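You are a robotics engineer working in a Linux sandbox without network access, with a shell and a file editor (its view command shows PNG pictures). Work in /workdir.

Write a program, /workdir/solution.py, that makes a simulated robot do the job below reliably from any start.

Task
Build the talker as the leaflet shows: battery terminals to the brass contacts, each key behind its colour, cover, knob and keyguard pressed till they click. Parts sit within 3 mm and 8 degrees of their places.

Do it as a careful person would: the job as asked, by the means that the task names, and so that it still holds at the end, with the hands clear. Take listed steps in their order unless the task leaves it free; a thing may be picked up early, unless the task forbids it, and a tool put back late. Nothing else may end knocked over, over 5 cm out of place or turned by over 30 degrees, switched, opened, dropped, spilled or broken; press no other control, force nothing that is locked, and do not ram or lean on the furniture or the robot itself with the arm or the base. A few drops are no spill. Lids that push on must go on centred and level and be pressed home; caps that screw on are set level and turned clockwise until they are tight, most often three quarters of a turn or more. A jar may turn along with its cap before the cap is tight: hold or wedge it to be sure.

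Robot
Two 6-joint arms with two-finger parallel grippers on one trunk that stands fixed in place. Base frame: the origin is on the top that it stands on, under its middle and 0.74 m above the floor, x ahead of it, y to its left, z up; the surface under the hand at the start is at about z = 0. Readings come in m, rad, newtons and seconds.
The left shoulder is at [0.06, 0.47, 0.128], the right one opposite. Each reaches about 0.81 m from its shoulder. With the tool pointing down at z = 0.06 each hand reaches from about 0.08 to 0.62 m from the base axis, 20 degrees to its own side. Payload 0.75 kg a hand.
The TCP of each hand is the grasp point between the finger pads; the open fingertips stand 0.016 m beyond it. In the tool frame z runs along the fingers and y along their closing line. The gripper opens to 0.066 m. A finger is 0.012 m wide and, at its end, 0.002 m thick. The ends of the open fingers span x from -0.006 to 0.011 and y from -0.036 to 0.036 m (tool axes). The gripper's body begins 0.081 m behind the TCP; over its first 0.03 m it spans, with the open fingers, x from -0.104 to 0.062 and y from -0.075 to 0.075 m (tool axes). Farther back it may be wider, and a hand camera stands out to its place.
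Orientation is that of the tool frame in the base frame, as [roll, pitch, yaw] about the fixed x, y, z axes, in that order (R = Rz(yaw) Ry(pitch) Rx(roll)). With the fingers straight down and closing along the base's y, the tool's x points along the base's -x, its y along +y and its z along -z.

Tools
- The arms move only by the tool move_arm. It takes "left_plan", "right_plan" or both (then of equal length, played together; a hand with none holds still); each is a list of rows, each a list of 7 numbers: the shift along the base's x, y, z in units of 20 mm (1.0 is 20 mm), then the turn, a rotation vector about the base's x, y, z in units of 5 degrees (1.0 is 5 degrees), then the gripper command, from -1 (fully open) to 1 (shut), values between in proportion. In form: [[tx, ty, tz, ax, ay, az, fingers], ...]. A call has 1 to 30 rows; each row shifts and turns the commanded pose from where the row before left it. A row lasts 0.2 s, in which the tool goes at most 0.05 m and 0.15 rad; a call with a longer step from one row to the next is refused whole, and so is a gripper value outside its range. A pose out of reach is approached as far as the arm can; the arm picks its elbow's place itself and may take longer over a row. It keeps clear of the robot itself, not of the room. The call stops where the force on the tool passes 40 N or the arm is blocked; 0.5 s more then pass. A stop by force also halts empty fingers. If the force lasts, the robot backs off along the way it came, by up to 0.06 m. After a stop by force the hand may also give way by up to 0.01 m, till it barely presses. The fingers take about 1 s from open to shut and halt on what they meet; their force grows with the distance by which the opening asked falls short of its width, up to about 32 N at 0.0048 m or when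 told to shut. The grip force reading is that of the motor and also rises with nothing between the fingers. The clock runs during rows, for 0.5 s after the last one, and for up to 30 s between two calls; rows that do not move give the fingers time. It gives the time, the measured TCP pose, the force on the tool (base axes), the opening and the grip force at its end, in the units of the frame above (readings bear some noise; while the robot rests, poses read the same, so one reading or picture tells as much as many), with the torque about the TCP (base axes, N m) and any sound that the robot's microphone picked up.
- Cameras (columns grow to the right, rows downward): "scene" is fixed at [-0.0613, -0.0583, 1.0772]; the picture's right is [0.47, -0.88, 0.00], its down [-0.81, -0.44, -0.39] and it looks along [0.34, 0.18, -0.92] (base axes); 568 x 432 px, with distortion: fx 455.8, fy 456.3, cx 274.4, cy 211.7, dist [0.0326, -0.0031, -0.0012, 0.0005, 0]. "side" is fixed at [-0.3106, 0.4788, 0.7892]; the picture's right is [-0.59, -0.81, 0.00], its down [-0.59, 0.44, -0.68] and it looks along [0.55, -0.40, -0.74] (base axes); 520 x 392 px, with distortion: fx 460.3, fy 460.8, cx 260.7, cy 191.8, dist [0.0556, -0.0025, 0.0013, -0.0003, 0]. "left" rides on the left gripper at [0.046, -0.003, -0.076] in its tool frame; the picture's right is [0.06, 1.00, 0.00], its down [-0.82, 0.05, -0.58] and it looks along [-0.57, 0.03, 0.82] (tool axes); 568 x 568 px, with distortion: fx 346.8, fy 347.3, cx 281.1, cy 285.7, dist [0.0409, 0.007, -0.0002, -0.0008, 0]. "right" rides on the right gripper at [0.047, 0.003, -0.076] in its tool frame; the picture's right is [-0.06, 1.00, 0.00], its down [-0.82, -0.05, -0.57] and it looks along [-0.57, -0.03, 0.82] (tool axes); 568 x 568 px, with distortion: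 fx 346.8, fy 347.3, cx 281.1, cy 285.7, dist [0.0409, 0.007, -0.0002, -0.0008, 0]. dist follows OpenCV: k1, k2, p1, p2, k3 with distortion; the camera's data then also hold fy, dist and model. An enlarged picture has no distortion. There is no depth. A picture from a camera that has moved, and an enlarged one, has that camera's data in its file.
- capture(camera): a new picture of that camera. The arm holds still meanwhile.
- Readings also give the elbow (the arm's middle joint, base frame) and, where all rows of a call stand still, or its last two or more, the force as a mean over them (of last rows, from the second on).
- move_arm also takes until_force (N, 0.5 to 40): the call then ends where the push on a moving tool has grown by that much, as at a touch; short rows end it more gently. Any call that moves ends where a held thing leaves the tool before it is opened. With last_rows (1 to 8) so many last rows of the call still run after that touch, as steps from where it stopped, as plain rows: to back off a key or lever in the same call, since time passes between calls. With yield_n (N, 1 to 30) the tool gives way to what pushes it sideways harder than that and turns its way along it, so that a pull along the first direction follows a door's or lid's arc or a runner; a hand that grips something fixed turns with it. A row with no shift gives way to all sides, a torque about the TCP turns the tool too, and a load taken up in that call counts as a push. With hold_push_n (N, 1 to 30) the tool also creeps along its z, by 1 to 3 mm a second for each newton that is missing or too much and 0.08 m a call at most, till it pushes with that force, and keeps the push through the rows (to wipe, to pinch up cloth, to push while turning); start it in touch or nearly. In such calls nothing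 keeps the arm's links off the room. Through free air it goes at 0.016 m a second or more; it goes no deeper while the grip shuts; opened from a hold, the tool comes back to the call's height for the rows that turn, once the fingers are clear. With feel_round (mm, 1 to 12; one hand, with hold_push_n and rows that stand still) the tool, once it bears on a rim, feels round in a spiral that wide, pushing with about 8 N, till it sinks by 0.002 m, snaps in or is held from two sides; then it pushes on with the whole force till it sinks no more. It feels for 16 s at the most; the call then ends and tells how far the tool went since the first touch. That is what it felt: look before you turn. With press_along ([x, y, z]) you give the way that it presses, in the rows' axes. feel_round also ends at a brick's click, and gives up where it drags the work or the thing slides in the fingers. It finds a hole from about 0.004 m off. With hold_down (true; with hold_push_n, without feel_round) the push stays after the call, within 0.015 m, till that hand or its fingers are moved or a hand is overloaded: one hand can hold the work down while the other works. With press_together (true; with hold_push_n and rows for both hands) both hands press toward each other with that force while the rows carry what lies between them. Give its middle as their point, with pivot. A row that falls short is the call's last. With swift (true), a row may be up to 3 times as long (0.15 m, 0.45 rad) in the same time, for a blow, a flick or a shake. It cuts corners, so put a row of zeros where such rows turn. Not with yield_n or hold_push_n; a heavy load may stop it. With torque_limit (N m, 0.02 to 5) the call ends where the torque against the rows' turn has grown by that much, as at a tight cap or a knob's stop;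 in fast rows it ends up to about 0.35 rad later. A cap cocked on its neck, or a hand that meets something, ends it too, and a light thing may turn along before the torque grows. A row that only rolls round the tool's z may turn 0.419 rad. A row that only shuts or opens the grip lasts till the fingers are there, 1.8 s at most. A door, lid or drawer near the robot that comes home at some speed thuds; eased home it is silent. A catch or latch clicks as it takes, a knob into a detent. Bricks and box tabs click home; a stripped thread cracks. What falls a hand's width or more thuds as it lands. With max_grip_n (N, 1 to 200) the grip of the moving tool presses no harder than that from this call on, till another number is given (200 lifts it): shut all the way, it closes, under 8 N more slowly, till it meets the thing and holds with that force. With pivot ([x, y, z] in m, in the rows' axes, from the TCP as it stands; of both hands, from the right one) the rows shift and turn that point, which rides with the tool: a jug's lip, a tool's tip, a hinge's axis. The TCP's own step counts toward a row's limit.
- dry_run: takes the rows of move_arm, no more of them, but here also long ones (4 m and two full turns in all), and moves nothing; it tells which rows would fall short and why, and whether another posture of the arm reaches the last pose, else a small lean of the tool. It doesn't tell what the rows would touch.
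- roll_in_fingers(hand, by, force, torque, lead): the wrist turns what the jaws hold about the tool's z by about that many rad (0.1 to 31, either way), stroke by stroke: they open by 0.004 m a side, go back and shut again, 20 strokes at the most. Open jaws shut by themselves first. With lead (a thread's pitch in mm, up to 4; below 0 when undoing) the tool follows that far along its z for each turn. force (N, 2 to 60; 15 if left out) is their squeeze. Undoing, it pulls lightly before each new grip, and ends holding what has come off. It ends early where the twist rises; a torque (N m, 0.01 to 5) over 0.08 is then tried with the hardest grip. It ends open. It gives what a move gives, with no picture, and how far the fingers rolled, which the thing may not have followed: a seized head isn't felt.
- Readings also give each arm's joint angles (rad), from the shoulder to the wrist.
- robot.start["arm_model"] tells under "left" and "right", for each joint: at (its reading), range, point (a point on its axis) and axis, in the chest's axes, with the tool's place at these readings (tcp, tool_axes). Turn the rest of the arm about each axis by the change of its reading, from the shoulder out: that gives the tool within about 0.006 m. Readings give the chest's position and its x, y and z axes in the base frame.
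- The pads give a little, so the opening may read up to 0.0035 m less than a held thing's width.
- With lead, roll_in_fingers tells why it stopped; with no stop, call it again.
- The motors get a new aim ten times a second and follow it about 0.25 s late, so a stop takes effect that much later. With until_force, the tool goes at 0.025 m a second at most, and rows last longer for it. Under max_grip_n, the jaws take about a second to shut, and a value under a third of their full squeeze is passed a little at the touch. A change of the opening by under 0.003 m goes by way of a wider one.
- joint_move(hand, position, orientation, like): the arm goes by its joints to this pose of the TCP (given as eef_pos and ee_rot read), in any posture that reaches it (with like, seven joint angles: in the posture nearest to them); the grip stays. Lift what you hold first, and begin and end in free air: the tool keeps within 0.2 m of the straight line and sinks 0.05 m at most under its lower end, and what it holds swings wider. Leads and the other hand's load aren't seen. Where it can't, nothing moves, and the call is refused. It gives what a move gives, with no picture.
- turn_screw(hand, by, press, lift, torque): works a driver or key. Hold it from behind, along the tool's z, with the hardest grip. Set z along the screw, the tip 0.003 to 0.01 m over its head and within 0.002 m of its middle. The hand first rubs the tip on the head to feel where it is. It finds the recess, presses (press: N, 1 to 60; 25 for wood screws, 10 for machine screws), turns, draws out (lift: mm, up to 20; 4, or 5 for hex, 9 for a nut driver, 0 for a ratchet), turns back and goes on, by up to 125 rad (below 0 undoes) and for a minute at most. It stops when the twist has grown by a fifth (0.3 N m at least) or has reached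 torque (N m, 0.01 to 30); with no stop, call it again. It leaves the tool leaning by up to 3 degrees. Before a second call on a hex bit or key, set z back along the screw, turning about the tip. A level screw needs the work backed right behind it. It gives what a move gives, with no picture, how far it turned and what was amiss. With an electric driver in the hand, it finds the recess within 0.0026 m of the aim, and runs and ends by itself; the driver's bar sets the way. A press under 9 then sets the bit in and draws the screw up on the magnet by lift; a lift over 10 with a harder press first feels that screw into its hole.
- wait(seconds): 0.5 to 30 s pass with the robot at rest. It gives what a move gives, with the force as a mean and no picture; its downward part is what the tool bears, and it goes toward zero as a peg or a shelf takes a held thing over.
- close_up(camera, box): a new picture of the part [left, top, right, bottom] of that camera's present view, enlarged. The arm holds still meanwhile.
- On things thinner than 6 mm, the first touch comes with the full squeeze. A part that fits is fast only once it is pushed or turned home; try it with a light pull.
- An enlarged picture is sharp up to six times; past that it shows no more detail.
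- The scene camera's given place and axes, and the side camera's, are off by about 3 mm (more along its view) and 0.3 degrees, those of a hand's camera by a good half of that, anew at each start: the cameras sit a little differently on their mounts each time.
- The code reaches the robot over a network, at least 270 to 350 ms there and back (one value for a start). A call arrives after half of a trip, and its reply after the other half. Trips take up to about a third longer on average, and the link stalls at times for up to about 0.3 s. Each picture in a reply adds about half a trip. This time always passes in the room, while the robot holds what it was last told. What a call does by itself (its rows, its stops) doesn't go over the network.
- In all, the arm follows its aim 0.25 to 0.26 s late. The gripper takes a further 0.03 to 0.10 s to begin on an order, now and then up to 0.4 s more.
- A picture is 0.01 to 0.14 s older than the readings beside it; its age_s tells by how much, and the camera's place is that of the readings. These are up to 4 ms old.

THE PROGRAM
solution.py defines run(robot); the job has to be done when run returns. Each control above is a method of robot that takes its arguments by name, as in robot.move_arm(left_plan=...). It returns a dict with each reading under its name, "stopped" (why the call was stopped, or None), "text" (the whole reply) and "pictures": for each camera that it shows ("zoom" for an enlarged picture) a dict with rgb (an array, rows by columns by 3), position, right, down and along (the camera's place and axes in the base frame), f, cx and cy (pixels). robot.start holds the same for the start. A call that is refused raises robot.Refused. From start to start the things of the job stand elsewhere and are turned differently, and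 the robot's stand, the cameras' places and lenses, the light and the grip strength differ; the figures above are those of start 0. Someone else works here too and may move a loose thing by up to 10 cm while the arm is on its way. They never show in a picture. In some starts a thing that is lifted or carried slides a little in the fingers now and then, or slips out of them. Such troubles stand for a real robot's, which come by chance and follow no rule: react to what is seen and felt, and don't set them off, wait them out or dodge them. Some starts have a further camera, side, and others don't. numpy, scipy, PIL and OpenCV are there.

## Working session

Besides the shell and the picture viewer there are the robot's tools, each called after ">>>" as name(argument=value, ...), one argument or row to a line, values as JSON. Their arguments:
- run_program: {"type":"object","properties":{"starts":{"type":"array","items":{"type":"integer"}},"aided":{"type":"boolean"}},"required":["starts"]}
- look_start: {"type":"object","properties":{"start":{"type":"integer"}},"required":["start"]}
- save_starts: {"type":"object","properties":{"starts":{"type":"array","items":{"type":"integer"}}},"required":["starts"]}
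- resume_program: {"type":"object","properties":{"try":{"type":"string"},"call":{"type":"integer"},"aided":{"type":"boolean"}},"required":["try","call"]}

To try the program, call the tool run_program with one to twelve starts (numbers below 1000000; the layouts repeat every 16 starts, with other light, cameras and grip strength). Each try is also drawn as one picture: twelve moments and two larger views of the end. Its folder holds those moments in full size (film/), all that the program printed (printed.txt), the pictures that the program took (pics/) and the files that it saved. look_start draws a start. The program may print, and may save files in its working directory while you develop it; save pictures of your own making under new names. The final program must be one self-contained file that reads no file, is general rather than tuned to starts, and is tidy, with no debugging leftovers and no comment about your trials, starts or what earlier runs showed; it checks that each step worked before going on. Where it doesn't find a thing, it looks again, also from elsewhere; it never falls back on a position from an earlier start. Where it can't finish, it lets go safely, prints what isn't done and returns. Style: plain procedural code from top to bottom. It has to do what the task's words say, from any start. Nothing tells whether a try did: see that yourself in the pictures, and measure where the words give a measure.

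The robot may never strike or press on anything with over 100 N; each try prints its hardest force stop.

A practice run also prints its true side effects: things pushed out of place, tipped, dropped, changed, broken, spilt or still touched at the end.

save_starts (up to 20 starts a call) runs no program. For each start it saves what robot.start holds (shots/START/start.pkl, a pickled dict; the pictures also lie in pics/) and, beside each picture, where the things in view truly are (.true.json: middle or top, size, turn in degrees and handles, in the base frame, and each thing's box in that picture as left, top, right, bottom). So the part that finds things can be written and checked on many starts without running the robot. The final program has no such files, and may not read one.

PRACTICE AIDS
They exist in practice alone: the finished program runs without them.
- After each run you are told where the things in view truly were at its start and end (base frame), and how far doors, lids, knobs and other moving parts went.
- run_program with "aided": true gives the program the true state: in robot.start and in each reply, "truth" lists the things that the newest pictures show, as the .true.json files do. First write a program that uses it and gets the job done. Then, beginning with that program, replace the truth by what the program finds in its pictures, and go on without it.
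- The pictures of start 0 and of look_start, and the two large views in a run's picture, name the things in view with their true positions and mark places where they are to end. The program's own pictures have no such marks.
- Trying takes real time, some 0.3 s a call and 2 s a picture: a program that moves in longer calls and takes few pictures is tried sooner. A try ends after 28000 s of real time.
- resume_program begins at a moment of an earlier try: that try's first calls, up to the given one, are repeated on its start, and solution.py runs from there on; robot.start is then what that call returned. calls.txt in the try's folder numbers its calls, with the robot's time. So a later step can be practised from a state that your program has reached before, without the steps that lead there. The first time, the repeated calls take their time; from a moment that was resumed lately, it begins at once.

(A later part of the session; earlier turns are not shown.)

```bash
cd /workdir && cat src/d_kinematics.py src/e_motion.py
```

```text
# ---------------------------------------------------------------- the arms' geometry

JOINTS = [0, 1, 3, 4, 5, 6]
LEAST_BEND = 0.4
# How far an arm may differ from its readings: at the tool, in the joints, at its foot and by sagging.
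ERROR_SPREAD = np.r_[[2 * MM] * 3, [DEG] * 3, [2.2 * DEG] * 6, 7 * MM, 7 * MM, 2 * MM, [0.15 * DEG] * 3, [0.03] * 4]
ERROR_DRIFT = np.r_[[0.4 * MM] * 3, [0.12 * DEG] * 3, np.zeros(16)]


def read_chain(start, hand):
    model = start["arm_model"][hand]
    chest = make_pose(start["chest position"])
    chest[:3, :3] = Rotation.from_matrix(np.array(start["chest axes"]).T).as_matrix()
    tool = make_pose(model["tcp"])
    tool[:3, :3] = Rotation.from_matrix(np.array(model["tool_axes"]).T).as_matrix()
    return {"at": np.array(model["at"])[JOINTS], "range": np.array(model["range"])[JOINTS],
            "points": carry(chest, model["point"])[JOINTS], "tool": chest @ tool,
            "axes": unit(np.array(model["axis"])[JOINTS] @ chest[:3, :3].T)}


def forward(chain, angles):
    """The tool's pose at these joint angles, its rate with each of them, and where the joints lie."""
    moved, points, axes = np.eye(4), [], []
    for point, axis, turn in zip(chain["points"], chain["axes"], angles - chain["at"]):
        points.append(carry(moved, point))
        axes.append(moved[:3, :3] @ axis)
        joint = make_pose(turn=axis * turn)
        joint[:3, 3] = point - joint[:3, :3] @ point
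        moved = moved @ joint
    tool, points, axes = moved @ chain["tool"], np.array(points), np.array(axes)
    return tool, np.r_[np.cross(axes, tool[:3, 3] - points).T, axes.T], points


def true_tool(chain, angles, errors):
    """Where the tool truly is, and its rates with the joint angles and with the arm's errors."""
    tool, rates, points = forward(chain, angles)
    sag = rates[:, 1:5] * rates[2, 1:5]
    error_rates = np.c_[np.kron(np.eye(2), tool[:3, :3]), rates, lever(tool[:3, 3] - points[0]), sag]
    return nudged(tool, error_rates @ errors), rates, error_rates


def joint_angles(chain, pose, near, errors):
    """The joint angles next to `near` that bring the tool to the pose, or None."""
    angles = np.array(near, float)
    for _ in range(25):
        tool, rates, _ = true_tool(chain, angles, errors)
        miss = gap(tool, pose)
        if np.abs(miss).max() < 2e-5:
            return angles
        step = np.linalg.solve(rates.T @ rates + 1e-6 * np.eye(6), rates.T @ miss)
        angles += step / max(1.0, np.abs(step).max() / 0.5)
    return None


def posture_for(arm, pose):
    """The joint angles, elbow up and well within their ranges, that bring the tool to the pose, or None."""
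    chain = arm["chain"]
    wrist = carry(pose, arm["wrist"]) - arm["shoulder"]
    if np.linalg.norm(wrist) > arm["length"] + 15 * MM or np.linalg.norm(wrist[:2]) < 0.08:
        return None
    bearing, sense = np.arctan2(wrist[1], wrist[0]), np.sign(chain["axes"][0, 2])
    roll = wrap(bearing - np.arctan2(-pose[0, 1], pose[1, 1]))
    angles = joint_angles(chain, pose, [sense * bearing, 0.3, 1.4, 0, 1.45, sense * roll], arm["errors"])
    if angles is None:
        return None
    angles[5] = wrap(angles[5])
    within = (angles > chain["range"][:, 0] + 0.06) & (angles < chain["range"][:, 1] - 0.06)
    return angles if within.all() and angles[2] > LEAST_BEND and angles[4] > 0.3 else None




# ---------------------------------------------------------------- moving
# `job` holds the robot, its arms and the things. All moves are steps from where an arm stands.

CARRY_HEIGHT = 88 * MM
CAMERA_POST = cylinder((0, 0), 44, (0, 700), BLACK)
WALL = hull(list(itertools.product((0, 500), (-1000, 1000), (0, 1000))))
# A joint that turns round stays put till its command has crossed its friction: twice PLAY at least.
PLAY = np.array([0.11, 0.9, 0.3, 0.1, 0.15, 0.15]) * DEG
FINEST = np.array([0.025, 0.06, 0.05, 0.08, 0.06, 0.1]) * DEG


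def read_pose(reply, hand):
    return make_pose(reply[f"{hand}_eef_pos"], Rotation.from_euler("xyz", reply[f"{hand}_ee_rot"]).as_rotvec())


def make_arm(start, hand):
    chain = read_chain(start, hand)
    shoulder, elbow, wrist = chain["points"][[1, 2, 4]]
    mount = inverse(read_pose(start, hand)) @ make_view(start["pictures"][hand])["pose"]
    arm = {"hand": hand, "chain": chain, "shoulder": shoulder, "wrist": carry(inverse(chain["tool"]), wrist),
           "length": np.linalg.norm(elbow - shoulder) + np.linalg.norm(wrist - elbow),
           "given mount": mount, "mount": mount, "errors": np.zeros(len(ERROR_SPREAD)),
           "doubt": np.diag(ERROR_SPREAD ** 2), "angles": chain["at"], "strain": np.zeros(6),
           "opening": start[f"{hand}_gripper_width"], "asked opening": FULL_OPENING, "force": np.zeros(3),
           "held": None, "hold": None, "width": 0.0, "taken from": None}
    note_reading(arm, read_pose(start, hand), chain["at"])
    return arm


def locate_tool(arm):
    arm["tool"] = true_tool(arm["chain"], arm["angles"], arm["errors"])[0]
    if arm["held"]:
        arm["held"]["pose"] = arm["tool"] @ arm["hold"]


def note_reading(arm, reading, near):
    angles = joint_angles(arm["chain"], reading, near, np.zeros(len(ERROR_SPREAD)))
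    angles = near if angles is None else angles
    arm["doubt"] = arm["doubt"] + np.diag(ERROR_DRIFT ** 2) * np.abs(angles - arm["angles"]).max()
    arm["angles"] = angles
    locate_tool(arm)


def listen(job, reply):
    """Notes that the part being fitted has clicked, or that no latch is sure any more as one has popped open."""
    heard = reply.get("heard") or ""
    if "snap" in heard or "click" in heard:
        job["latched"][job["fitting"]] = True
    if "pop" in heard:
        job["latched"] = dict.fromkeys(job["latched"], False)


def has_clicked(job):
    return job["latched"].get(job["fitting"], False)


def play(job, arm, course, still=2):
    """Takes an arm through a course of joint angles. Tells whether it got to the end."""
    hand, before = arm["hand"], arm["angles"]
    poses = [forward(arm["chain"], angles)[0] for angles in [before, *course]]
    steps = [gap(a, b) / np.repeat([20 * MM, 5 * DEG], 3) for a, b in zip(poses, poses[1:])]
    fingers = float(np.clip(1 - 2 * arm["asked opening"] / FULL_OPENING, -1, 1))
    rows = [[*map(float, step), fingers] for step in steps + [np.zeros(6)] * still]
    for first in range(0, len(rows), 30):
        reply = job["robot"].move_arm(**{f"{hand}_plan": rows[first:first + 30]})
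        listen(job, reply)
        if reply["stopped"]:
            break
    note_reading(arm, read_pose(reply, hand), np.array(reply[f"{hand}_joint angles"])[JOINTS])
    arm["opening"], arm["force"] = reply[f"{hand}_gripper_width"], np.array(reply[f"{hand}_wrist_force"])
    if len(course):
        last = course[-1] - [before, *course][-min(5, len(course) + 1)]
        strain = np.where(np.abs(last) > 3 * PLAY, np.sign(last) * PLAY, arm["strain"] + course[-1] - arm["angles"])
        arm["strain"] = np.clip(strain, -PLAY, PLAY)
    return not reply["stopped"] and "out of reach" not in reply["text"]


def set_opening(job, arm, opening):
    arm["asked opening"] = opening
    play(job, arm, [], still=5)


def creep(job, arm, goal):
    """One short straight move to the goal, with the extra that it takes to get each joint going."""
    miss = gap(arm["tool"], goal)
    count = int(max(np.sqrt(np.linalg.norm(miss[:3]) / (1.2 * MM)), np.linalg.norm(miss[3:]) / 0.05)) + 1
    course = [arm["angles"]]
    for share in np.arange(1, count + 1) / count:
        course.append(joint_angles(arm["chain"], nudged(arm["tool"], miss * share), course[-1], arm["errors"]))
        if course[-1] is None:
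            raise RuntimeError(f"the {arm['hand']} hand cannot reach")
    wanted = course[-1] - arm["angles"]
    extra = np.where(np.abs(wanted) > FINEST, np.sign(wanted) * PLAY - arm["strain"], -wanted)
    return play(job, arm, [angles + extra for angles in course[1:]])


def come_to(job, arm, goal, within, calls=6):
    """Eases the tool down onto a pose in free air, till it is that near to it sideways."""
    for _ in range(calls):
        miss = gap(goal, arm["tool"])
        aside = np.linalg.norm(miss[:2]) > within or np.linalg.norm(miss[3:]) > 0.3 * DEG + 8 * within
        if not aside and abs(miss[2]) < 1.5 * MM + within:
            return
        height = 0.13 * miss[2] if miss[2] > 12 * MM else np.clip(miss[2] - MM, -1.5 * MM, MM)
        if not creep(job, arm, raised(goal, height)) or (miss[2] > 0 and arm["force"][2] > 18):
            return


def underside(name, pose):
    return carry(pose, KINDS[name]["corners"])[:, 2].min()


def lowest_point(arm, tool):
    load = underside(arm["held"]["name"], tool @ arm["hold"]) if arm["held"] else np.inf
    return min(carry(tool, FINGERTIP)[2], load)


def rise(job, arm, height=CARRY_HEIGHT):
    """Lifts the fingertips, or what they hold, straight up to that height."""
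    goal = raised(arm["tool"], height - lowest_point(arm, arm["tool"]))
    for _ in range(8):
        if goal[2, 3] - arm["tool"][2, 3] < 6 * MM:
            return
        creep(job, arm, goal)


def bodies_of(job, *but):
    """The things on the table as (solids, pose), without those given."""
    return [(KINDS[thing["name"]]["solids"], thing["pose"]) for thing in job["things"]
            if not any(thing is other for other in but)]


def surroundings(job):
    """What the arms must keep clear of besides the things: the robot itself, and walls right of and behind the table."""
    (_, right), (back, _) = table_area(job) / MM
    return job["robot bodies"] + [([CAMERA_POST], np.eye(4)), ([WALL], flat_pose(0, (right - 85) * MM, 0, -np.pi / 2)),
                                  ([WALL], flat_pose((back + 20) * MM, 0))]


def room_along(job, arm, course):
    """The least distance that forearm, gripper and load keep from everything along a course."""
    points, sizes = [], []
    for angles in course:
        tool, joints = true_tool(arm["chain"], angles, arm["errors"])[0], forward(arm["chain"], angles)[2]
        outside = list(gripper_points(tool, max(arm["opening"], arm["asked opening"])))
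        if arm["held"]:
            outside.append(carry(tool @ arm["hold"], KINDS[arm["held"]["name"]]["solids"][0]["edges"][::9, :3]))
        points += outside + [np.linspace(joints[2], joints[4], 8)]
        sizes += [0] * sum(map(len, outside)) + [40 * MM] * 8
    return (distance_to(bodies_of(job, arm["held"]) + surroundings(job), np.concatenate(points)) - sizes).min()


def swing_course(arm, end, inward, upward):
    """Joint angles for a swing round the shoulder, drawn in and lifted by so much on the way; or None."""
    chain, start, shoulder = arm["chain"], arm["angles"], arm["shoulder"]
    places = [forward(chain, angles)[0][:3, 3] - shoulder for angles in (start, end)]
    radii = [np.linalg.norm(place[:2]) for place in places]
    way = np.linalg.norm(places[1] - places[0]) + 0.3 * max(radii) * abs(end[0] - start[0]) + 2 * (abs(inward) + upward)
    turn = abs(end[0] - start[0] - end[5] + start[5]) + np.abs(end - start)[1:5].max() / 2
    count = int(max(way / 0.026, turn / 0.085, np.abs(end - start).max() / 0.12)) + 3
    course = []
    for time in np.arange(1, count + 1) / count:
        share = time * time * (3 - 2 * time)
        angles = start + share * (end - start)
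        pose, bulge = forward(chain, angles)[0], np.sin(np.pi * time) ** 2
        radius = radii[0] + share * (radii[1] - radii[0]) - bulge * inward
        pose[:2, 3] = shoulder[:2] + radius * unit(pose[:2, 3] - shoulder[:2])
        pose[2, 3] = shoulder[2] + places[0][2] + share * (places[1][2] - places[0][2]) + bulge * upward
        course.append(joint_angles(chain, pose, angles, np.zeros(len(ERROR_SPREAD))))
    return None if any(angles is None for angles in course) else course


def travel(job, arm, goal):
    """Lifts the hand clear and swings it to a pose above the things."""
    rise(job, arm)
    end, best, best_room = posture_for(arm, goal), None, 0.0
    if end is None:
        raise RuntimeError(f"the {arm['hand']} hand cannot reach")
    enough = min(25 * MM, room_along(job, arm, [arm["angles"], end]) - 3 * MM)
    for inward, upward in ((0, 0), (0, 0.03), (0.06, 0), (-0.06, 0), (0.12, 0.03), (0.2, 0.03), (0.1, 0.15)):
        course = swing_course(arm, end, inward, upward)
        room = room_along(job, arm, course) if course else -1.0
        if room > best_room:
            best, best_room = course, room
        if best and best_room >= enough:
            break
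    if best is None:
        raise RuntimeError(f"the {arm['hand']} hand finds no free way")
    ways = np.diff([arm["angles"], *best], axis=0)
    strains = [arm["strain"]]
    for way in ways:
        strains.append(np.clip(strains[-1] + 3 * way, -PLAY, PLAY))
    arrived = play(job, arm, list(np.array(best) + strains[1:] - strains[0]), still=3)
    arm["strain"] = strains[-1]
    return arrived


def park(job, arm):
    """Takes an arm out of the other one's way and out of the fixed cameras' view."""
    side = np.sign(arm["shoulder"][1])
    goal = make_pose(arm["shoulder"] + (0.24, 0.02 * side, 0.15)) @ pointing_down(0)
    for _ in range(3):
        if np.linalg.norm(gap(arm["tool"], goal)[:3]) > 50 * MM:
            travel(job, arm, goal)


def call_up(job, arm):
    """Makes room for an arm by parking the other one."""
    for other in job["arms"]:
        if other is not arm:
            park(job, other)
```

```bash
cd /workdir && cat src/f_looking.py src/g_planning.py
```

```text
# ---------------------------------------------------------------- looking with the hands' cameras

LOOSE = np.array([8 * MM, 8 * MM, 0.2 * MM, 0.05 * DEG, 0.05 * DEG, 8 * DEG])
SEATED = np.array([1.5 * MM, 1.5 * MM, 1.5 * MM, DEG, DEG, 3 * DEG])
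ASKEW = np.array([5 * MM, 5 * MM, 4 * MM, 10 * DEG, 10 * DEG, 12 * DEG])
SETTLED = np.array([0.2 * MM, 0.2 * MM, 0.2 * MM, 0.05 * DEG, 0.05 * DEG, 0.05 * DEG])
# The way from a hand's camera to the middle of the part of its view that the fingers leave free.
GAZE = np.array([-np.sin(16 * DEG), 0, np.cos(16 * DEG)])
FAR_STATIONS = ((0, -8, 0.33), (0, -28, 0.36), (70, -12, 0.3), (-70, -12, 0.3), (0, 30, 0.3))
NEAR_STATIONS = ((0, -20, 0.2), (60, -15, 0.2), (-60, -15, 0.2), (0, -35, 0.23), (130, -15, 0.2), (-130, -15, 0.2))


def look(job, arm):
    reply = job["robot"].capture(camera=arm["hand"])
    listen(job, reply)
    view = make_view(reply["pictures"][arm["hand"]])
    note_reading(arm, view["pose"] @ inverse(arm["given mount"]), arm["angles"])
    view.update(pose=arm["tool"] @ arm["mount"], fingers=finger_bodies(inverse(arm["mount"]), arm["opening"]))
    return view


def bodies_near(job, pose, *but):
    return [body for body in bodies_of(job, *but) + job["robot bodies"]
            if distance_to([body], pose[None, :3, 3] + 0.08 * UP)[0] < 0.25]


def in_the_way(job, thing):
    """What may hide a thing from a camera, or lie behind it."""
    return bodies_near(job, thing["pose"], thing)


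def measure_mount(arm, views):
    """Finds how the camera truly sits on the gripper, from where it sees the fingers."""
    ends = [hull((FINGER_END + (0, arm["opening"] / 2 / MM, 0)) * (1, side, 1), BLACK, ((0, 2), (2, 3), (3, 7), (0, 4)))
            for side in (-1, 1)]
    spread = [2.5 * MM] * 3 + [0.2 * DEG] * 3
    fits = [fit_pose([{**view, "pose": arm["given mount"], "fingers": []}], ends, np.eye(4), [], spread, narrowing(20))
            for view in views]
    best = max(fits, key=lambda fit: fit["match"])
    if best["match"] > 0.5:
        arm["mount"] = inverse(best["pose"]) @ arm["given mount"]
    return best


def move_thing(job, thing, pose):
    """Notes a thing's new pose; the base takes along what is fitted to it."""
    for part in job["things"]:
        if thing is job["base"] and part["fitted"]:
            part["pose"] = pose @ inverse(thing["pose"]) @ part["pose"]
    thing["pose"] = pose


def sight(job, arm, view, thing, freedom, least=0.55):
    """Finds a resting thing near its place in a hand's view, and corrects both its pose and the arm's errors.

    `freedom` is how far the thing may lie from where it was thought to be.
    """
    kind, pose, others = KINDS[thing["name"]], thing["pose"], in_the_way(job, thing)
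    rates = -lever(pose[:3, 3] - arm["tool"][:3, 3]) @ true_tool(arm["chain"], arm["angles"], arm["errors"])[2]
    ray = np.r_[pose[:3, 3] - view["pose"][:3, 3], 0, 0, 0]
    flaw = 0.4 * MM / kind["size"][:2].min()
    blur = np.diag([0.15 * MM] * 3 + [flaw] * 2 + [0.05 * DEG]) ** 2 + np.outer(ray, ray) * flaw ** 2
    spread = rates @ arm["doubt"] @ rates.T + np.diag(freedom ** 2) + blur
    reach = min(2.5 * np.sqrt(max(spread[0, 0], spread[1, 1])) * view["f"] / np.linalg.norm(ray), 56)
    start = pose
    if reach > 14:
        turns = np.arange(-2, 3) * min(freedom[5] / 2 + 2 * DEG, 5 * DEG) if kind["symmetry"] else (0,)
        start = search_pose(view, kind["solids"], [pose @ flat_pose(0, 0, 0, turn) for turn in turns], others, reach, 4)
    fit = fit_pose([view], kind["solids"], start, others, spread, narrowing(16, kind["roughness"]), pose)
    job["fit"] = fit
    if fit["match"] < least or fit["count"] < 25:
        return False
    weight = np.linalg.inv(spread)
    miss, gain = gap(pose, fit["pose"]), arm["doubt"] @ rates.T @ weight
    arm["errors"] = arm["errors"] + gain @ miss
    arm["doubt"] = arm["doubt"] - gain @ (spread - fit["variance"]) @ gain.T
    move_thing(job, thing, nudged(pose, np.where(freedom > SETTLED, freedom ** 2, 0) * (weight @ miss)))
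    locate_tool(arm)
    view["pose"] = arm["tool"] @ arm["mount"]
    return True


def sight_held(job, arm, view, bumped=False):
    """Measures how the held part sits between the fingers, unless it is plainly where it was."""
    pose, kind, others = arm["held"]["pose"], KINDS[arm["held"]["name"]], in_the_way(job, arm["held"])
    share = outline_share(view, kind["solids"], pose, others)
    job["fit"] = {"pose": pose, "match": share, "count": -1}
    if share > (0.9 if bumped else 0.72):
        return
    axes = lever(pose[:3, 3] - carry(arm["tool"], PAD)) @ np.kron(np.eye(2), arm["tool"][:3, :3])
    ray, stiffness = unit(pose[:3, 3] - view["pose"][:3, 3]), np.array([9.0, 9.0, 0.25])
    best, best_score = pose, max(0.85, 0.3 + share)
    for slide, widest in ((MM, 5), (3 * MM, 12), (6 * MM, 20)):
        spread = axes @ np.diag([slide, 0.6 * MM, slide, 0.4 * DEG, 12 * slide, 0.7 * DEG]) ** 2 @ axes.T
        start = pose
        if slide > 5 * MM:
            start = search_pose(view, kind["solids"], [raised(pose, -drop * MM) for drop in (0, 4, 8)], others, 30, 3)
        fit = fit_pose([view], kind["solids"], start, others, spread, narrowing(widest, kind["roughness"]), pose)
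        # The distance is told poorly, so it is chosen to suit a part that slides down more readily than sideways.
        excess = (ray * stiffness) @ gap(pose, fit["pose"])[:3] / ((ray * stiffness) @ ray + 1)
        slid = make_pose(-excess * ray) @ fit["pose"]
        score = fit["match"] + outline_share(view, kind["solids"], fit["pose"], others)
        score -= np.linalg.norm(gap(pose, slid)[:2]) / (10 * MM)
        if score > best_score and fit["count"] >= 20:
            best, best_score = slid, score + 0.15
            job["fit"] = {**fit, "pose": slid}
        if best_score > 1.75:
            break
    arm["hold"] = inverse(arm["tool"]) @ best
    locate_tool(arm)


def viewing_pose(job, arm, point, yaw, pitch, distance):
    """The tool's pose from which its camera looks at a point, or None where there is no such pose."""
    tool = pointing_down(yaw, pitch)
    tool[:3, 3] = point - carry(tool, arm["mount"][:3, 3] + distance * GAZE)
    angles = posture_for(arm, tool)
    free = angles is not None and room_along(job, arm, [angles]) > 35 * MM
    return tool if free and lowest_point(arm, tool) > 70 * MM else None


def bearing_of(arm, point):
    return np.arctan2(point[1] - arm["shoulder"][1], point[0] - arm["shoulder"][0])


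def views_of(job, arm, point, stations):
    """Takes the arm to each station that it can reach, and yields the view of the point from there.

    A station is the turn from the arm's own bearing and the pitch, both in degrees, and the distance.
    """
    for turn, pitch, distance in stations:
        pose = viewing_pose(job, arm, point, bearing_of(arm, point) + turn * DEG, pitch * DEG, distance)
        if pose is not None:
            call_up(job, arm)
            if not arm["held"]:
                arm["asked opening"] = FULL_OPENING
            travel(job, arm, pose)
            yield look(job, arm)


def sight_base(job, arm, view):
    """Finds the base in a hand's view, also after it has been pushed a little."""
    return sight(job, arm, view, job["base"], SETTLED, 0.6) or sight(job, arm, view, job["base"], LOOSE, 0.65)


def refind_base(job, arm):
    """Looks from farther off for a base that is no longer where it was."""
    base = job["base"]
    for view in views_of(job, arm, base["pose"][:3, 3], FAR_STATIONS):
        last, options = base["pose"], []
        for turn in np.arange(-40, 41, 5) * DEG:
            move_thing(job, base, last @ flat_pose(0, 0, 0, turn))
            edges = visible_edges(view, KINDS["base"]["solids"], base["pose"], bodies_of(job, base))
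            score, shift = best_shift(view, edges, base["pose"], 140, 4)
            moved = on_level(view, to_pixels(view, last[:3, 3]) + shift, 0.0)
            options.append((score, flat_pose(*moved, yaw_of(base["pose"]))))
        for _, pose in sorted(options, key=lambda option: -option[0])[:3]:
            move_thing(job, base, pose)
            if sight(job, arm, view, base, LOOSE, 0.4) and sight(job, arm, view, base, LOOSE, 0.65):
                return
        move_thing(job, base, last)
    raise RuntimeError("the base cannot be made out")


def calibrate(job, arm):
    """Learns how an arm differs from its readings by looking at the base in several postures."""
    stations = ((0, -18, 0.3), (0, -40, 0.38), (-55, -10, 0.24), (55, -10, 0.24), (-25, -25, 0.3), (25, -25, 0.3))
    seen = 0
    for view in views_of(job, arm, job["base"]["pose"][:3, 3], stations):
        if not sight_base(job, arm, view):
            refind_base(job, arm)
            continue
        job["labels"] = job["labels"] or read_labels(job, view)
        seen += 1
        if seen == 4:
            return
    if not seen:
        raise RuntimeError(f"the {arm['hand']} hand's camera does not make out the base")


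def read_labels(job, view):
    """The colours of the labels in front of the three keys' places, if the view shows all three."""
    balance(view)
    labels = []
    for y in KEY_PLACES:
        spots = [(LABEL_ROW + dx, y + dy, FLOOR) for dx in (-6, 0, 6) for dy in range(-24, 25, 4)]
        tints = tints_of(sample(view["colours"], to_pixels(view, carry(job["base"]["pose"], np.array([spots]) * MM))))
        labels += [name for name in KEY_COLOURS if tints[name].mean() > 0.3]
    if sorted(labels) != sorted(KEY_COLOURS):
        return None
    KINDS["base"]["solids"] = base_solids(labels)
    return labels


# ---------------------------------------------------------------- surveying the table

WANTED = {"base": 1, "leaflet": 1, "blue key": 1, "green key": 1, "red key": 1, "keyguard": 1, "cover": 1,
          "speaker": 1, "switch": 3, "knob": 1, "battery": 1}


def named(job, name):
    return [thing for thing in job["things"] if thing["name"] == name]


def missing(job):
    return [name for name, count in WANTED.items() if len(named(job, name)) < count]


def fixed_view(job, camera, zoom=3):
    picture = job["robot"].start["pictures"][camera]
    rows, columns = (np.linspace(0, size, zoom + 1).astype(int).tolist() for size in np.shape(picture["rgb"])[:2])
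    tiles = [job["robot"].close_up(camera=camera, box=[left, top, right, bottom])["pictures"]["zoom"]
             for top, bottom in zip(rows, rows[1:]) for left, right in zip(columns, columns[1:])]
    return join_tiles(picture, tiles, zoom)


def table_area(job):
    """The corners of the table's top, which lies around the base."""
    bases = named(job, "base")
    return np.clip(bases[0]["pose"][:2, 3] + [[-0.4, -0.6], [0.4, 0.6]], *TABLE) if bases else TABLE


def is_vacant(job, name, place):
    """Tells whether a close look has shown that no such thing is at a place where one seemed to be."""
    return any(name == other and np.linalg.norm(place - point) < 15 * MM for other, point in job["vacant"])


def collect(job, view, around=None, slack=1.0):
    """Adds the missing things that a view shows standing on the table, or on its part around a point."""
    for name in missing(job):
        area = table_area(job)
        if name == "leaflet" and named(job, "base"):
            area = named(job, "base")[0]["pose"][:2, 3] + np.array([[0.05, -0.25], [0.38, 0.25]])
        elif around is not None:
            area = np.clip([around[:2] - 0.22, around[:2] + 0.22], *area)
        count = 9 if KINDS[name]["tint"] == "black" else 4
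        for fit in find_things(view, name, bodies_of(job) + job["robot bodies"], area, count, slack):
            pose = flat_pose(*fit["pose"][:2, 3], 0, yaw_of(fit["pose"]))
            free = distance_to(bodies_of(job) + job["robot bodies"], pose[None, :3, 3] + 4 * MM * UP)[0] > 6 * MM
            likely = fit["match"] > 0.6 and fit["colour"] > 0.45 and fit["match"] + fit["colour"] > 1.38
            if free and likely and name in missing(job) and not is_vacant(job, name, pose[:3, 3]):
                job["things"].append({"name": name, "pose": pose, "fitted": False})


def nearest_arm(job, point):
    return min(job["arms"], key=lambda arm: np.linalg.norm(arm["shoulder"][:2] - point[:2]))


def search_from_hand(job, arm, point, stations):
    for view in views_of(job, arm, point, stations):
        collect(job, view, point, 1.5 if arm["errors"].any() else 10.0)
        return


def search_table(job, needed):
    """Looks till the needed things are found: with the fixed cameras, then all over the table with the hands'."""
    for camera in ("scene", "side"):
        if set(needed) & set(missing(job)) and camera in job["robot"].start["pictures"]:
            for arm in job["arms"]:
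                park(job, arm)
            collect(job, fixed_view(job, camera))
    for side in (1, -1):
        for x, y in ((0.32, 0.06), (0.12, 0.12), (0.14, 0.28), (0.3, 0.42), (0.5, 0.4), (0.38, 0.24), (0.52, 0.14)):
            if set(needed) & set(missing(job)):
                point = np.array([x, side * y, 0])
                search_from_hand(job, nearest_arm(job, point), point, FAR_STATIONS)
    lacking = sorted(set(needed) & set(missing(job)))
    if lacking:
        raise RuntimeError("not found: " + ", ".join(lacking))


def refind(job, thing):
    """Forgets where a part was thought to be and looks for it, first around that place."""
    point = thing["pose"][:3, 3] * (1, 1, 0)
    job["things"] = [other for other in job["things"] if other is not thing]
    for arm in job["arms"]:
        arm["held"] = None
    search_from_hand(job, nearest_arm(job, point), point, FAR_STATIONS)
    search_table(job, [thing["name"]])


def make_job(robot):
    arms = [make_arm(robot.start, hand) for hand in ("left", "right")]
    post = [cylinder((0, 0), 92, (0, 35), BLACK), cylinder((0, 0), 44, (0, 150), BLACK)]
    foot = [cylinder((0, 0), 205, (0, 12), BLACK), cylinder((0, 0), 115, (0, 170), BLACK)]
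    bodies = [(post, np.eye(4))] + [(foot, flat_pose(*arm["shoulder"][:2])) for arm in arms]
    return {"robot": robot, "arms": arms, "robot bodies": bodies, "things": [], "base": None, "labels": None,
            "fitting": None, "latched": {}, "failed grasps": [], "vacant": []}


# ---------------------------------------------------------------- choosing grasps

PITCHES = np.array([0, -10, 10, -20, 20, -30, 30, -40, 40]) * DEG


def grasp_on(tips, yaw, pitch):
    """The tool's pose in the frame of a part that it holds with its tips at that height."""
    return make_pose((0, 0, tips + 5 * MM)) @ pointing_down(yaw, pitch) @ make_pose(-PAD)


def approach_opening(width):
    return min(width + 14 * MM, FULL_OPENING)


def leaning_cost(pitch):
    return (pitch / (17 * DEG)) ** 2


def awkwardness(job, arm, tool, opening, bodies):
    """How badly a pose of the tool suits the arm and the room around it; infinite where it will not do."""
    fingers, body = gripper_points(tool, opening)
    finger_room = distance_to(bodies, fingers).min()
    body_room = min(distance_to(bodies, body).min(), body[:, 2].min())
    if min(finger_room, fingers[:, 2].min()) < MM or body_room < 12 * MM:
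        return np.inf
    high = posture_for(arm, raised(tool, CARRY_HEIGHT + 30 * MM - tool[2, 3]))
    low = None if high is None or high[2] < LEAST_BEND + 0.3 else posture_for(arm, tool)
    if low is None or max(abs(low[5]), abs(high[5])) > 2.85:
        return np.inf
    # The robot keeps a wider berth of its own body, and judges it by its readings.
    own_finger_room, own_body_room = (distance_to(surroundings(job), points).min()
                                      for points in gripper_points(forward(arm["chain"], low)[0], opening))
    strains = [(8 * MM - finger_room) / (4 * MM), (35 * MM - body_room) / (12 * MM),
               (16 * MM - own_finger_room) / (3 * MM), (38 * MM - own_body_room) / (7 * MM),
               (1.1 - high[2]) / 0.22, (low[2] - 2.4) / 0.25, abs(low[5]) / 3.5, abs(low[3]) / 0.8]
    strains += [2.5 - np.linalg.norm(gap(tool, failed)[3:]) / (16 * DEG) for failed in job["failed grasps"]
                if np.linalg.norm(gap(tool, failed)[:3]) < 20 * MM]
    return (np.maximum(strains, 0) ** 2).sum()


def plan_carry(job, thing, start, end):
    """The easiest way for one hand to take a part from one pose to another, or to one that looks the same."""
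    kind, best = KINDS[thing["name"]], {"cost": np.inf}
    # The keyguard is held so high up that a finger just fits between it and the fitted cover.
    beside = [cover for cover in named(job, "cover") if thing["name"] == "keyguard"]
    around = [bodies_near(job, pose, thing, *beside) for pose in (start, end)]
    for rank, (width, tips, turns) in enumerate(kind["grips"]):
        yaws, opening = np.array(turns) * DEG, approach_opening(width * MM)
        unlike = np.abs(wrap(yaws - yaws[:, None], kind["symmetry"] or DEG)) > DEG
        for pitch, arm in itertools.product(PITCHES, job["arms"]):
            grasps = [grasp_on(tips * MM, yaw, pitch) for yaw in yaws]
            costs = np.where(unlike, np.inf, 2 * rank + leaning_cost(pitch))
            for pose, bodies in zip((start, end), around):
                if costs.min() < best["cost"]:
                    costs = costs.T + [awkwardness(job, arm, pose @ grasp, opening, bodies) for grasp in grasps]
            first, second = np.unravel_index(costs.argmin(), costs.shape)
            if costs.min() < best["cost"]:
                best = {"cost": costs.min(), "arm": arm, "grasp": grasps[first], "width": width * MM,
                        "turn": flat_pose(0, 0, 0, yaws[second] - yaws[first])}
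    return best


def free_places(job, thing):
    """Poses on the table between the arms where a part could be set down, the roomiest first."""
    outline = KINDS[thing["name"]]["solids"][0]["edges"][::5, :3]
    bodies, places = bodies_of(job, thing) + job["robot bodies"], []
    for x, y in itertools.product(np.arange(0.1, 0.45, 0.025), np.arange(-0.3, 0.31, 0.025)):
        pose = flat_pose(x, y, 0, yaw_of(job["base"]["pose"]) - np.pi / 2)
        room = distance_to(bodies, carry(pose, outline)).min()
        if room > 20 * MM and np.linalg.norm(gap(thing["pose"], pose) * np.repeat([1, 0.1], 3)) > 40 * MM:
            places.append((min(room, 50 * MM) - 0.15 * abs(y) - 0.05 * abs(x - 0.22), pose))
    chosen = []
    for _, pose in sorted(places, key=lambda place: -place[0]):
        if all(np.linalg.norm(gap(pose, other)[:3]) > 70 * MM for other in chosen):
            chosen.append(pose)
    return chosen


def plan_move(job, thing, seat):
    """Plans a part's way to its seat or, where that is very awkward, to a `stop` on the table on the way there."""
    best = plan_carry(job, thing, thing["pose"], seat)
    for stop in free_places(job, thing)[:8] if best["cost"] > 9 else ():
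        first = plan_carry(job, thing, thing["pose"], stop)
        if first["cost"] + 4 < best["cost"]:
            cost = first["cost"] + 4 + plan_carry(job, thing, stop, seat)["cost"]
            best = min(best, {**first, "cost": cost, "stop": stop}, key=lambda plan: plan["cost"])
        if best["cost"] < 7:
            break
    if best["cost"] == np.inf:
        raise RuntimeError(f"no hand can take the {thing['name']} to its place")
    return best


def plan_press(job, thing, opening):
    """The arm and the tool's pose in a fitted part's frame with which the fingertips best press on its top."""
    options, bodies = [], bodies_near(job, thing["pose"], thing)
    for pitch, yaw, arm in itertools.product(PITCHES[:7], (60, 90, 120, -60, -90, -120), job["arms"]):
        touch = make_pose((0, 0, KINDS[thing["name"]]["size"][2])) @ pointing_down(yaw * DEG, pitch) @ make_pose(-FINGERTIP)
        options.append((leaning_cost(pitch) + awkwardness(job, arm, thing["pose"] @ touch, opening, bodies), arm, touch))
    return min(options, key=lambda option: option[0])[1:]
```

```bash
cd /workdir && cat src/h_steps.py dev.py; cat ed.py lg.sh sm.py
```

```text
# ---------------------------------------------------------------- taking, seating and pressing

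def holds(arm):
    return arm["held"] is not None and arm["opening"] > 0.5 * arm["width"]


def let_go(job, arm, wider=8 * MM, overshoot=0.0):
    """Opens the fingers by so much, takes back a command that bears down, and lifts the hand clear."""
    arm["held"], arm["asked opening"] = None, min(max(arm["opening"], arm["width"]) + wider, FULL_OPENING)
    eased = arm["angles"] + np.linalg.pinv(forward(arm["chain"], arm["angles"])[1])[:, 2] * 0.5 * overshoot
    play(job, arm, [eased], still=4)
    rise(job, arm)


def pick(job, thing, plan):
    """Takes a part up. Tells whether the hand holds it."""
    arm, grasp = plan["arm"], plan["grasp"]
    call_up(job, arm)
    arm["asked opening"], arm["width"] = FULL_OPENING, plan["width"]
    tool = thing["pose"] @ grasp
    travel(job, arm, tool @ make_pose(UP * (CARRY_HEIGHT - lowest_point(arm, tool)) / tool[2, 2]))
    if not sight(job, arm, look(job, arm), thing, LOOSE):
        return False
    arm["asked opening"] = approach_opening(arm["width"])
    come_to(job, arm, raised(thing["pose"] @ grasp, 24 * MM), 4 * MM)
    if not sight(job, arm, look(job, arm), thing, LOOSE / 2):
        return False
    come_to(job, arm, thing["pose"] @ grasp, 1.3 * MM)
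    if np.linalg.norm(gap(arm["tool"], thing["pose"] @ grasp)[:3]) > 4.5 * MM:
        return False
    set_opening(job, arm, 0.0)
    if abs(arm["opening"] + 1.2 * MM - arm["width"]) > 3.2 * MM:
        let_go(job, arm, 12 * MM)
        return False
    arm["held"], arm["hold"], arm["taken from"] = thing, inverse(arm["tool"]) @ thing["pose"], thing["pose"]
    arm["hold"][1, 3] = 0
    rise(job, arm)
    if holds(arm):
        sight_held(job, arm, look(job, arm))
    return holds(arm)


def lower_in(job, arm, goal, till_click):
    """Lowers the tool along the upright line through the goal, till it is there, something clicks or it is stuck.

    Gives how far above the goal the tool has stopped, and how far the command has run on beyond it.
    """
    overshoot, height = 0.0, gap(goal, arm["tool"])[2]
    for _ in range(14):
        if (has_clicked(job) or height < -5 * MM) if till_click else height < MM:
            break
        # Friction blurs both signs of touch, the force and the lag behind the command, so they are added up.
        push = arm["force"][2] + overshoot / (2 * MM)
        if overshoot > 20 * MM or push > (36 if till_click and height < 5 * MM else 15):
            break
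        step = 4 * MM if overshoot > 2 * MM else np.clip(height + 1.5 * MM, 3 * MM, 9 * MM)
        if not creep(job, arm, raised(goal, height - step)):
            return gap(goal, arm["tool"])[2], 0.0
        sunk, height = height - gap(goal, arm["tool"])[2], gap(goal, arm["tool"])[2]
        overshoot = max(0.0, overshoot + step - sunk - MM)
    return height, overshoot


def put_down(job, arm, place):
    """Sets the held part down on the table."""
    thing, goal = arm["held"], place @ inverse(arm["hold"])
    travel(job, arm, raised(goal, CARRY_HEIGHT - place[2, 3]))
    come_to(job, arm, raised(goal, 10 * MM), 3 * MM)
    let_go(job, arm, overshoot=lower_in(job, arm, goal, False)[1])
    thing["pose"] = place


def bring_over(job, arm, seat):
    """Carries the held part to just above its seat, looking at both on the way."""
    name, base = arm["held"]["name"], job["base"]
    # Straight above its seat the keyguard would hide the whole base.
    aside = flat_pose(45 * MM if name == "keyguard" else 0, 0, CARRY_HEIGHT - seat[2, 3])
    for _ in range(3):
        travel(job, arm, base["pose"] @ aside @ seat @ inverse(arm["hold"]))
        if not holds(arm):
            return
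        view = look(job, arm)
        sight_held(job, arm, view)
        if sight_base(job, arm, view):
            break
        refind_base(job, arm)
    if aside[0, 3]:
        come_to(job, arm, raised(base["pose"] @ seat @ inverse(arm["hold"]), aside[2, 3] - 10 * MM), 3 * MM)
    come_to(job, arm, raised(base["pose"] @ seat @ inverse(arm["hold"]), KINDS[name]["entry"] + 10 * MM), 2.5 * MM)


def insert(job, arm, seat):
    """Takes the held part to its seat on the base and lowers it in. Tells whether it got there."""
    name = arm["held"]["name"]
    # A finger beside the keyguard has little room to the cover; that part is set down and pressed afterwards.
    kind, cramped = KINDS[name], name == "keyguard"
    bring_over(job, arm, seat)
    # Further attempts are aimed a little off along the camera's line of sight, where the view tells least.
    for shift, deep_enough in np.array([(0, 3), (1, 4), (2, 4.5), (-1, 5)]) * MM:
        if not holds(arm):
            return False
        view = look(job, arm)
        sight_held(job, arm, view, bumped=shift != 0)
        sight_base(job, arm, view)
        goal = raised(job["base"]["pose"] @ seat @ inverse(arm["hold"]) @ make_pose((shift, 0, 0)), 3.5 * MM * cramped)
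        if name == "battery":
            past_contacts = make_pose(1.5 * MM * job["base"]["pose"][:3, 1]) @ raised(goal, 13 * MM)
            come_to(job, arm, raised(past_contacts, 11 * MM), 1.2 * MM)
            lower_in(job, arm, past_contacts, False)
        else:
            come_to(job, arm, raised(goal, kind["entry"] + 3.5 * MM), 0.9 * MM)
        height, overshoot = lower_in(job, arm, goal, kind["snaps"] and not cramped)
        LOG('SET', name, round(height * 1000, 1), round(overshoot * 1000, 1), int(has_clicked(job)))
        if (kind["snaps"] and has_clicked(job)) or height < deep_enough or not holds(arm):
            let_go(job, arm, 3.5 * MM if cramped else 8 * MM, overshoot)
            return True
        creep(job, arm, raised(arm["tool"], overshoot + 6 * MM))
        come_to(job, arm, raised(goal, max(kind["entry"], height) + 9 * MM), 2.5 * MM)
    raise RuntimeError(f"the {name} does not go in")


def press_home(job, thing):
    """Presses on a fitted part with the fingertips, which on the keyguard stand either side of the middle key."""
    name = job["fitting"] = thing["name"]
    opening = 60 * MM if name == "keyguard" else 8 * MM
    arm, touch = plan_press(job, thing, opening)
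    call_up(job, arm)
    arm["asked opening"] = FULL_OPENING
    over = raised(touch, CARRY_HEIGHT - lowest_point(arm, thing["pose"] @ touch))
    travel(job, arm, thing["pose"] @ over)
    if not sight_base(job, arm, look(job, arm)):
        refind_base(job, arm)
        travel(job, arm, thing["pose"] @ over)
    set_opening(job, arm, opening)
    come_to(job, arm, raised(thing["pose"] @ touch, 20 * MM), 2 * MM)
    height, overshoot = lower_in(job, arm, thing["pose"] @ touch, True)
    # A part that has clicked before and now stands firm at its depth has stayed latched.
    if name in job["latched"] and abs(height) < 4 * MM and overshoot > 8 * MM:
        job["latched"][name] = True
    LOG('PRESS', name, np.array([height, overshoot]) * 1000, arm["force"], list(job["latched"].values()))
    rise(job, arm)


def press_till_clicked(job, parts):
    """Presses each of these parts that is not surely latched."""
    for thing in parts * 3:
        if not job["latched"].get(thing["name"]):
            press_home(job, thing)
    for thing in parts:
        if not job["latched"].get(thing["name"]):
            raise RuntimeError(f"the {thing['name']} does not click")


def shows_band(job, arm, view, thing):
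    """Tells whether the pale band next to the battery's terminals is seen under that end of its green top."""
    balance(view)
    pixels = pixels_around(view, KINDS["battery"], thing["pose"])
    colours = expected_colours(view, KINDS["battery"], thing["pose"], in_the_way(job, thing), pixels)[0]
    green = tints_of(sample(view["colours"], pixels[None])[0])["green"]
    top, band = green[colours[:, 0] == TEAL[0]], green[colours[:, 0] == SIDE_SHADE * WHITE[0]]
    LOG('BAND', len(band), top.mean().round(2), band.mean().round(2))
    return min(len(top), len(band)) > 25 and top.mean() > 0.84 and band.mean() < 0.25


def is_seated(job, arm, thing, seat):
    """Looks whether a part sits in its place on the base. If it is seen askew there, that pose is noted."""
    thing["fitted"], askew = True, None
    for view in itertools.islice(views_of(job, arm, carry(job["base"]["pose"], seat[:3, 3]), NEAR_STATIONS), 3):
        thing["pose"] = job["base"]["pose"] @ seat
        if not sight_base(job, arm, view):
            refind_base(job, arm)
        elif sight(job, arm, view, thing, SEATED, 0.5) or sight(job, arm, view, thing, ASKEW, 0.5):
            miss = gap(job["base"]["pose"] @ seat, thing["pose"])
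            LOG('SEATED', thing["name"], show(miss))
            in_place = np.linalg.norm(miss[:3]) < 2.8 * MM and np.linalg.norm(miss[3:]) < 6 * DEG
            if in_place and (thing["name"] != "battery" or shows_band(job, arm, view, thing)):
                return True
            askew = thing["pose"]
    thing["fitted"], thing["pose"] = False, thing["pose"] if askew is None else askew
    return False


def check_terminals(job, thing):
    """Looks at the battery from its side to learn which end its terminals are at. Tells whether it could."""
    pose, point = thing["pose"], thing["pose"][:3, 3]
    arm = nearest_arm(job, point)
    turn = wrap(yaw_of(pose) + np.pi / 2 - bearing_of(arm, point), np.pi) / DEG
    stations = [(turn + aside, pitch, 0.2) for pitch in (-22, -8, 40) for aside in (0, 35, -35, 180)]
    for view in itertools.islice(views_of(job, arm, point, stations), 2):
        for yaw in (0, np.pi):
            thing["pose"] = pose @ flat_pose(0, 0, 0, yaw)
            if sight(job, arm, view, thing, LOOSE, 0.4) and shows_band(job, arm, view, thing):
                return True
    return False


def try_to_fit(job, thing, seat):
    """One go at taking a part to its seat. Tells whether it is known afterwards where the part lies."""
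    if thing["name"] == "battery" and not check_terminals(job, thing):
        return False
    plan = plan_move(job, thing, job["base"]["pose"] @ seat)
    arm, seat = plan["arm"], seat @ plan["turn"]
    LOG('PLAN', thing["name"], round(plan["cost"], 2), arm["hand"], 180 - round(tilt_of(plan["grasp"]) / DEG), plan["width"] * 1000, "stop" in plan)
    job["failed grasps"].append(thing["pose"] @ plan["grasp"])
    try:
        if not pick(job, thing, plan):
            return False
        if "stop" in plan:
            put_down(job, arm, plan["stop"] @ plan["turn"])
            return True
        if not insert(job, arm, seat):
            return False
        is_seated(job, arm, thing, seat)
    except RuntimeError as trouble:
        print(f"Trying again, as {trouble}.")
        LOG('TROUBLE', trouble)
        if holds(arm):
            put_down(job, arm, arm["taken from"])
    return True


def fit_part(job, name, seat):
    """Fits the loose part of that name that lies farthest to the right, and gives it."""
    job["fitting"], job["failed grasps"] = name, []
    for _ in range(8):
        search_table(job, [name])
        thing = min((thing for thing in named(job, name) if not thing["fitted"]), key=lambda thing: thing["pose"][1, 3])
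        if not try_to_fit(job, thing, seat):
            refind(job, thing)
        elif thing["fitted"]:
            return thing
    raise RuntimeError(f"the {name} could not be fitted")


# ---------------------------------------------------------------- the job

def seat_at(x, y, z=FLOOR, yaw=0):
    return flat_pose(x * MM, y * MM, z * MM, yaw * DEG)


def leaflet_steps(labels):
    """Each part with its pose on the base, in the leaflet's order."""
    steps = [("battery", seat_at(BACK_ROW, BATTERY_Y + 1.7, yaw=-90)), ("speaker", seat_at(BACK_ROW, SPEAKER_Y)),
             ("cover", seat_at(BACK_ROW, 0, yaw=-90)), ("knob", seat_at(BACK_ROW, SHAFT_Y, 44.5))]
    steps += [("switch", seat_at(FRONT_ROW, y)) for y in sorted(KEY_PLACES)]
    steps += [(f"{label} key", seat_at(FRONT_ROW, y, 28)) for label, y in zip(labels, KEY_PLACES)]
    return steps + [("keyguard", seat_at(FRONT_ROW, 0, yaw=-90))]


def build_talker(job):
    for arm in sorted(job["arms"], key=lambda arm: -abs(arm["tool"][1, 3])):
        park(job, arm)
        measure_mount(arm, [make_view(job["robot"].start["pictures"][arm["hand"]]), look(job, arm)])
    search_table(job, ["base"])
    job["base"] = named(job, "base")[0]
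    for arm in job["arms"][::-1]:
        calibrate(job, arm)
    LOG('labels', job["labels"], missing(job))
    if not job["labels"]:
        raise RuntimeError("the labels' colours cannot be made out")
    latching = []
    for name, seat in leaflet_steps(job["labels"]):
        thing = fit_part(job, name, seat)
        if KINDS[name]["snaps"]:
            latching.append(thing)
        press_till_clicked(job, latching)


def run(robot):
    job = make_job(robot)
    try:
        build_talker(job)
        print("The talker is built.")
    except (RuntimeError, robot.Refused) as trouble:
        left = [name for name, count in WANTED.items()
                if KINDS[name]["grips"] and sum(thing["fitted"] for thing in named(job, name)) < count]
        print(f"The talker is not finished: {trouble}. Not fitted: {', '.join(left) or 'none'}.")
    for arm in sorted(job["arms"], key=lambda arm: not holds(arm)):
        try:
            if holds(arm):
                put_down(job, arm, arm["taken from"])
            park(job, arm)
        except (RuntimeError, robot.Refused) as trouble:
            print(f"The {arm['hand']} hand could not withdraw: {trouble}.")


# ---- development hooks
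import pickle, time as _time, traceback
np.set_printoptions(precision=1, suppress=True, linewidth=200, floatmode='fixed')
VIEWS = []
_LOGF = []
_T0 = _time.time()
def LOG(*a):
    if not _LOGF: _LOGF.append(open('log.txt', 'w'))
    print(*a, file=_LOGF[0], flush=True)
def show(g): return np.r_[g[:3] * 1000, g[3:] / DEG]
class _Spy:
    def __init__(self, r): self.r, self.n, self.start, self.Refused, self.last, self.truth = r, 0, r.start, r.Refused, None, None
    def __getattr__(self, k):
        f = getattr(self.r, k)
        def g(**kw):
            out = f(**kw); self.n += 1; self.last = out
            if out.get('truth'): self.truth = out['truth']
            extra = [l for l in out['text'].split('\n') if not l.startswith(('left_', 'right_', 'time_s', 'chest', 'left joints', 'right joints', 'taken', 'stops so far', 'stopped'))]
            if (extra and k not in ('dry_run', 'close_up')) or out.get('stopped'): LOG('   !!', self.n, k, out.get('stopped'), [e[:110] for e in extra])
            return out
        return g
def _wrap(name, after):
    f = globals().get(name)
    if f is None: return
    def g(*a, **k):
        pre = after(None, None, *a, **k); out = f(*a, **k); after(pre or True, out, *a, **k); return out
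    globals()[name] = g
def _creep(pre, out, job, arm, goal, *a, **k):
    if pre is None: return [show(gap(arm['tool'], goal))[2]]
    MOVES[-1]['goal'] = joint_angles(arm['chain'], goal, arm['angles'], arm['errors'])
    LOG('   creep', job['robot'].n, f'dz {pre[0]:.1f} z {arm["tool"][2,3]*1000:.1f} miss', show(gap(arm['tool'], goal)), 'F', arm['force'])
def _travel(pre, out, job, arm, goal, *a, **k):
    if pre: LOG(' travel', job['robot'].n, arm['hand'], goal[:3, 3] * 1000, 'miss', show(gap(arm['tool'], goal)), 'q', arm['angles'], f't {_time.time()-_T0:.0f}')
def _record(job, arm, view, thing, mode, before, ok):
    f = job.get('fit')
    if 'id' not in view:
        view['id'] = job['robot'].n; view['u8'] = np.clip(view['image'] + .5, 0, 255).astype(np.uint8)
    VIEWS.append(dict(id=view['id'], image=view['u8'], f=view['f'], centre=view['centre'], pose=view['pose'], name=thing['name'], mode=mode, ok=ok, match=f['match'],
        fit=view['pose'] @ inverse(before) @ f['pose'], thing=thing['pose'], tool=arm['tool'], opening=arm['opening'], hand=arm['hand'], angles=arm['angles'],
        others=[(t['name'], t['pose']) for t in job['things'] if t is not thing], truth=job['robot'].truth))
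    with open('views.pkl', 'ab') as out: pickle.dump(VIEWS[-1], out)
    del VIEWS[:-1]
    return f
def _sight(pre, out, job, arm, view, thing, *a, **k):
    if pre is None: return arm['tool'], thing['pose'], view['pose']
    f = _record(job, arm, view, thing, 'rest', pre[2], out)
    LOG('  sight', view['id'], thing['name'], out, f"m {f['match']:.2f} n {f['count']}", 'tool', show(gap(pre[0], arm['tool'])), 'thing', show(gap(pre[1], thing['pose']))[[0, 1, 2, 5]], 'rest', show(gap(thing['pose'], VIEWS[-1]['fit'])))
def _held(pre, out, job, arm, view, *a, **k):
    if pre is None: return arm['hold'], view['pose']
    out = True; f = _record(job, arm, view, arm['held'], 'held', pre[1], out)
    LOG('  held', view['id'], arm['held']['name'], out, f"m {f['match']:.2f} n {f['count']}", show(gap(pre[0], inverse(arm['tool']) @ f['pose'])), f"open {arm['opening']*1000:.1f}")
MOVES = []
def _play(pre, out, job, arm, course, *a, **k):
    if pre is None: return [arm['angles'], arm['strain']]
    MOVES.append(dict(n=job['robot'].n, hand=arm['hand'], before=pre[0], strain=pre[1], course=np.array(course), after=arm['angles'], force=arm['force'], torque=job['robot'].last[arm['hand']+'_ft_torque'], held=arm['held'] and arm['held']['name'], t=_time.time() - _T0, sim=job['robot'].last['time_s']))
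for _n, _f in (('play', _play), ('creep', _creep), ('travel', _travel), ('sight', _sight), ('sight_held', _held)): _wrap(_n, _f)
def _refind(pre, out, job, thing, *a, **k):
    if pre is None: LOG('REFIND', job['robot'].n, thing['name'], thing['pose'][:3, 3] * 1000)
    else: LOG('FOUND', job['robot'].n, [t['pose'][:2, 3] * 1000 for t in named(job, thing['name']) if not t['fitted']])
def _refind_base(pre, out, job, *a, **k): LOG('REFIND BASE', job['robot'].n, job['base']['pose'][:2, 3] * 1000)
_wrap('refind', _refind); _wrap('refind_base', _refind_base)
_run = run
def run(robot):
    try: _run(_Spy(robot))
    except Exception: LOG(traceback.format_exc()); print(traceback.format_exc()[-600:])
    pickle.dump(MOVES, open('moves.pkl', 'wb')); import resource; LOG('END', round(_time.time() - _T0), resource.getrusage(resource.RUSAGE_SELF).ru_maxrss // 1024, 'MB', round(_time.process_time()))
import re,glob
def sub(a,b):
    hits=[f for f in glob.glob('/workdir/src/*.py') if a in open(f).read()]
    assert len(hits)==1,('files',hits,a)
    s=open(hits[0]).read();assert s.count(a)==1,(a,s.count(a));open(hits[0],'w').write(s.replace(a,b))
def redef(name,new):
    for f in glob.glob('/workdir/src/*.py'):
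        s=open(f).read();m=re.search(r'^def '+name+r'\(.*?(?=^\n\n|\Z)',s,re.S|re.M)
        if m:
            open(f,'w').write(s[:m.start()]+(new.strip('\n')+'\n'+s[m.end():] if new.strip() else s[m.end()+2:]));return
    assert 0,name
f=$1; shift; sed 's/  */ /g;s/\[ /[/g;s/-0\.0/0/g;s/\b0\.0\b/0/g' /workdir/runs/$f/log.txt
import sys,glob,re
for d in sorted(glob.glob(f'/workdir/runs/{sys.argv[1]}_start{sys.argv[2] if len(sys.argv)>2 else "*"}')):
    print('==',d.split('/')[-1]);blocks=[[]]
    for l in open(d+'/log.txt'):
        l=re.sub(r' +',' ',l.strip()).replace('[ ','[').replace('-0.0','0')
        if re.match(r'creep|travel|sight.* True|held',l) or 'base False m 0.00 n 0' in l: continue
        l=re.sub(r"tool \[.*|move_arm None |\(the readings.*| False$|array",'',l);l=re.sub(r"\['heard: (.*)'\]",r'\1',l);l=re.sub(r'^SET [a-z ]*','SET ',l);l=re.sub(r'^SEATED [a-z ]*','OK',l);l=re.sub(r'(\.\d\d)\d{6,}',r'\1',l)
        if l.startswith('PLAN'): blocks.append([])
        blocks[-1].append(l[:120])
    quiet=[]
    for b in blocks:
        c=[l for l in b if not re.match(r"!! \d+ snap$|BAND|END|labels \['blue', 'green', 'red'\] \[\]",l)]
        kinds=''.join(l[0] for l in c)
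        if kinds in('','PSO') or (kinds=='PSOP' and 'keyguard' in c[0]): quiet.append(c[0].split()[1][:3] if c else '')
        elif re.fullmatch('PSS+OP?',kinds): quiet.append(c[0].split()[1][:3]+'('+','.join(l.split()[1] for l in c if l[0]=='S')+')'+'P'*(kinds[-1]=='P'))
        else: print(' | '.join(b)[:900])
    print('  plain:',' '.join(quiet),'|',blocks[-1][-1])
```

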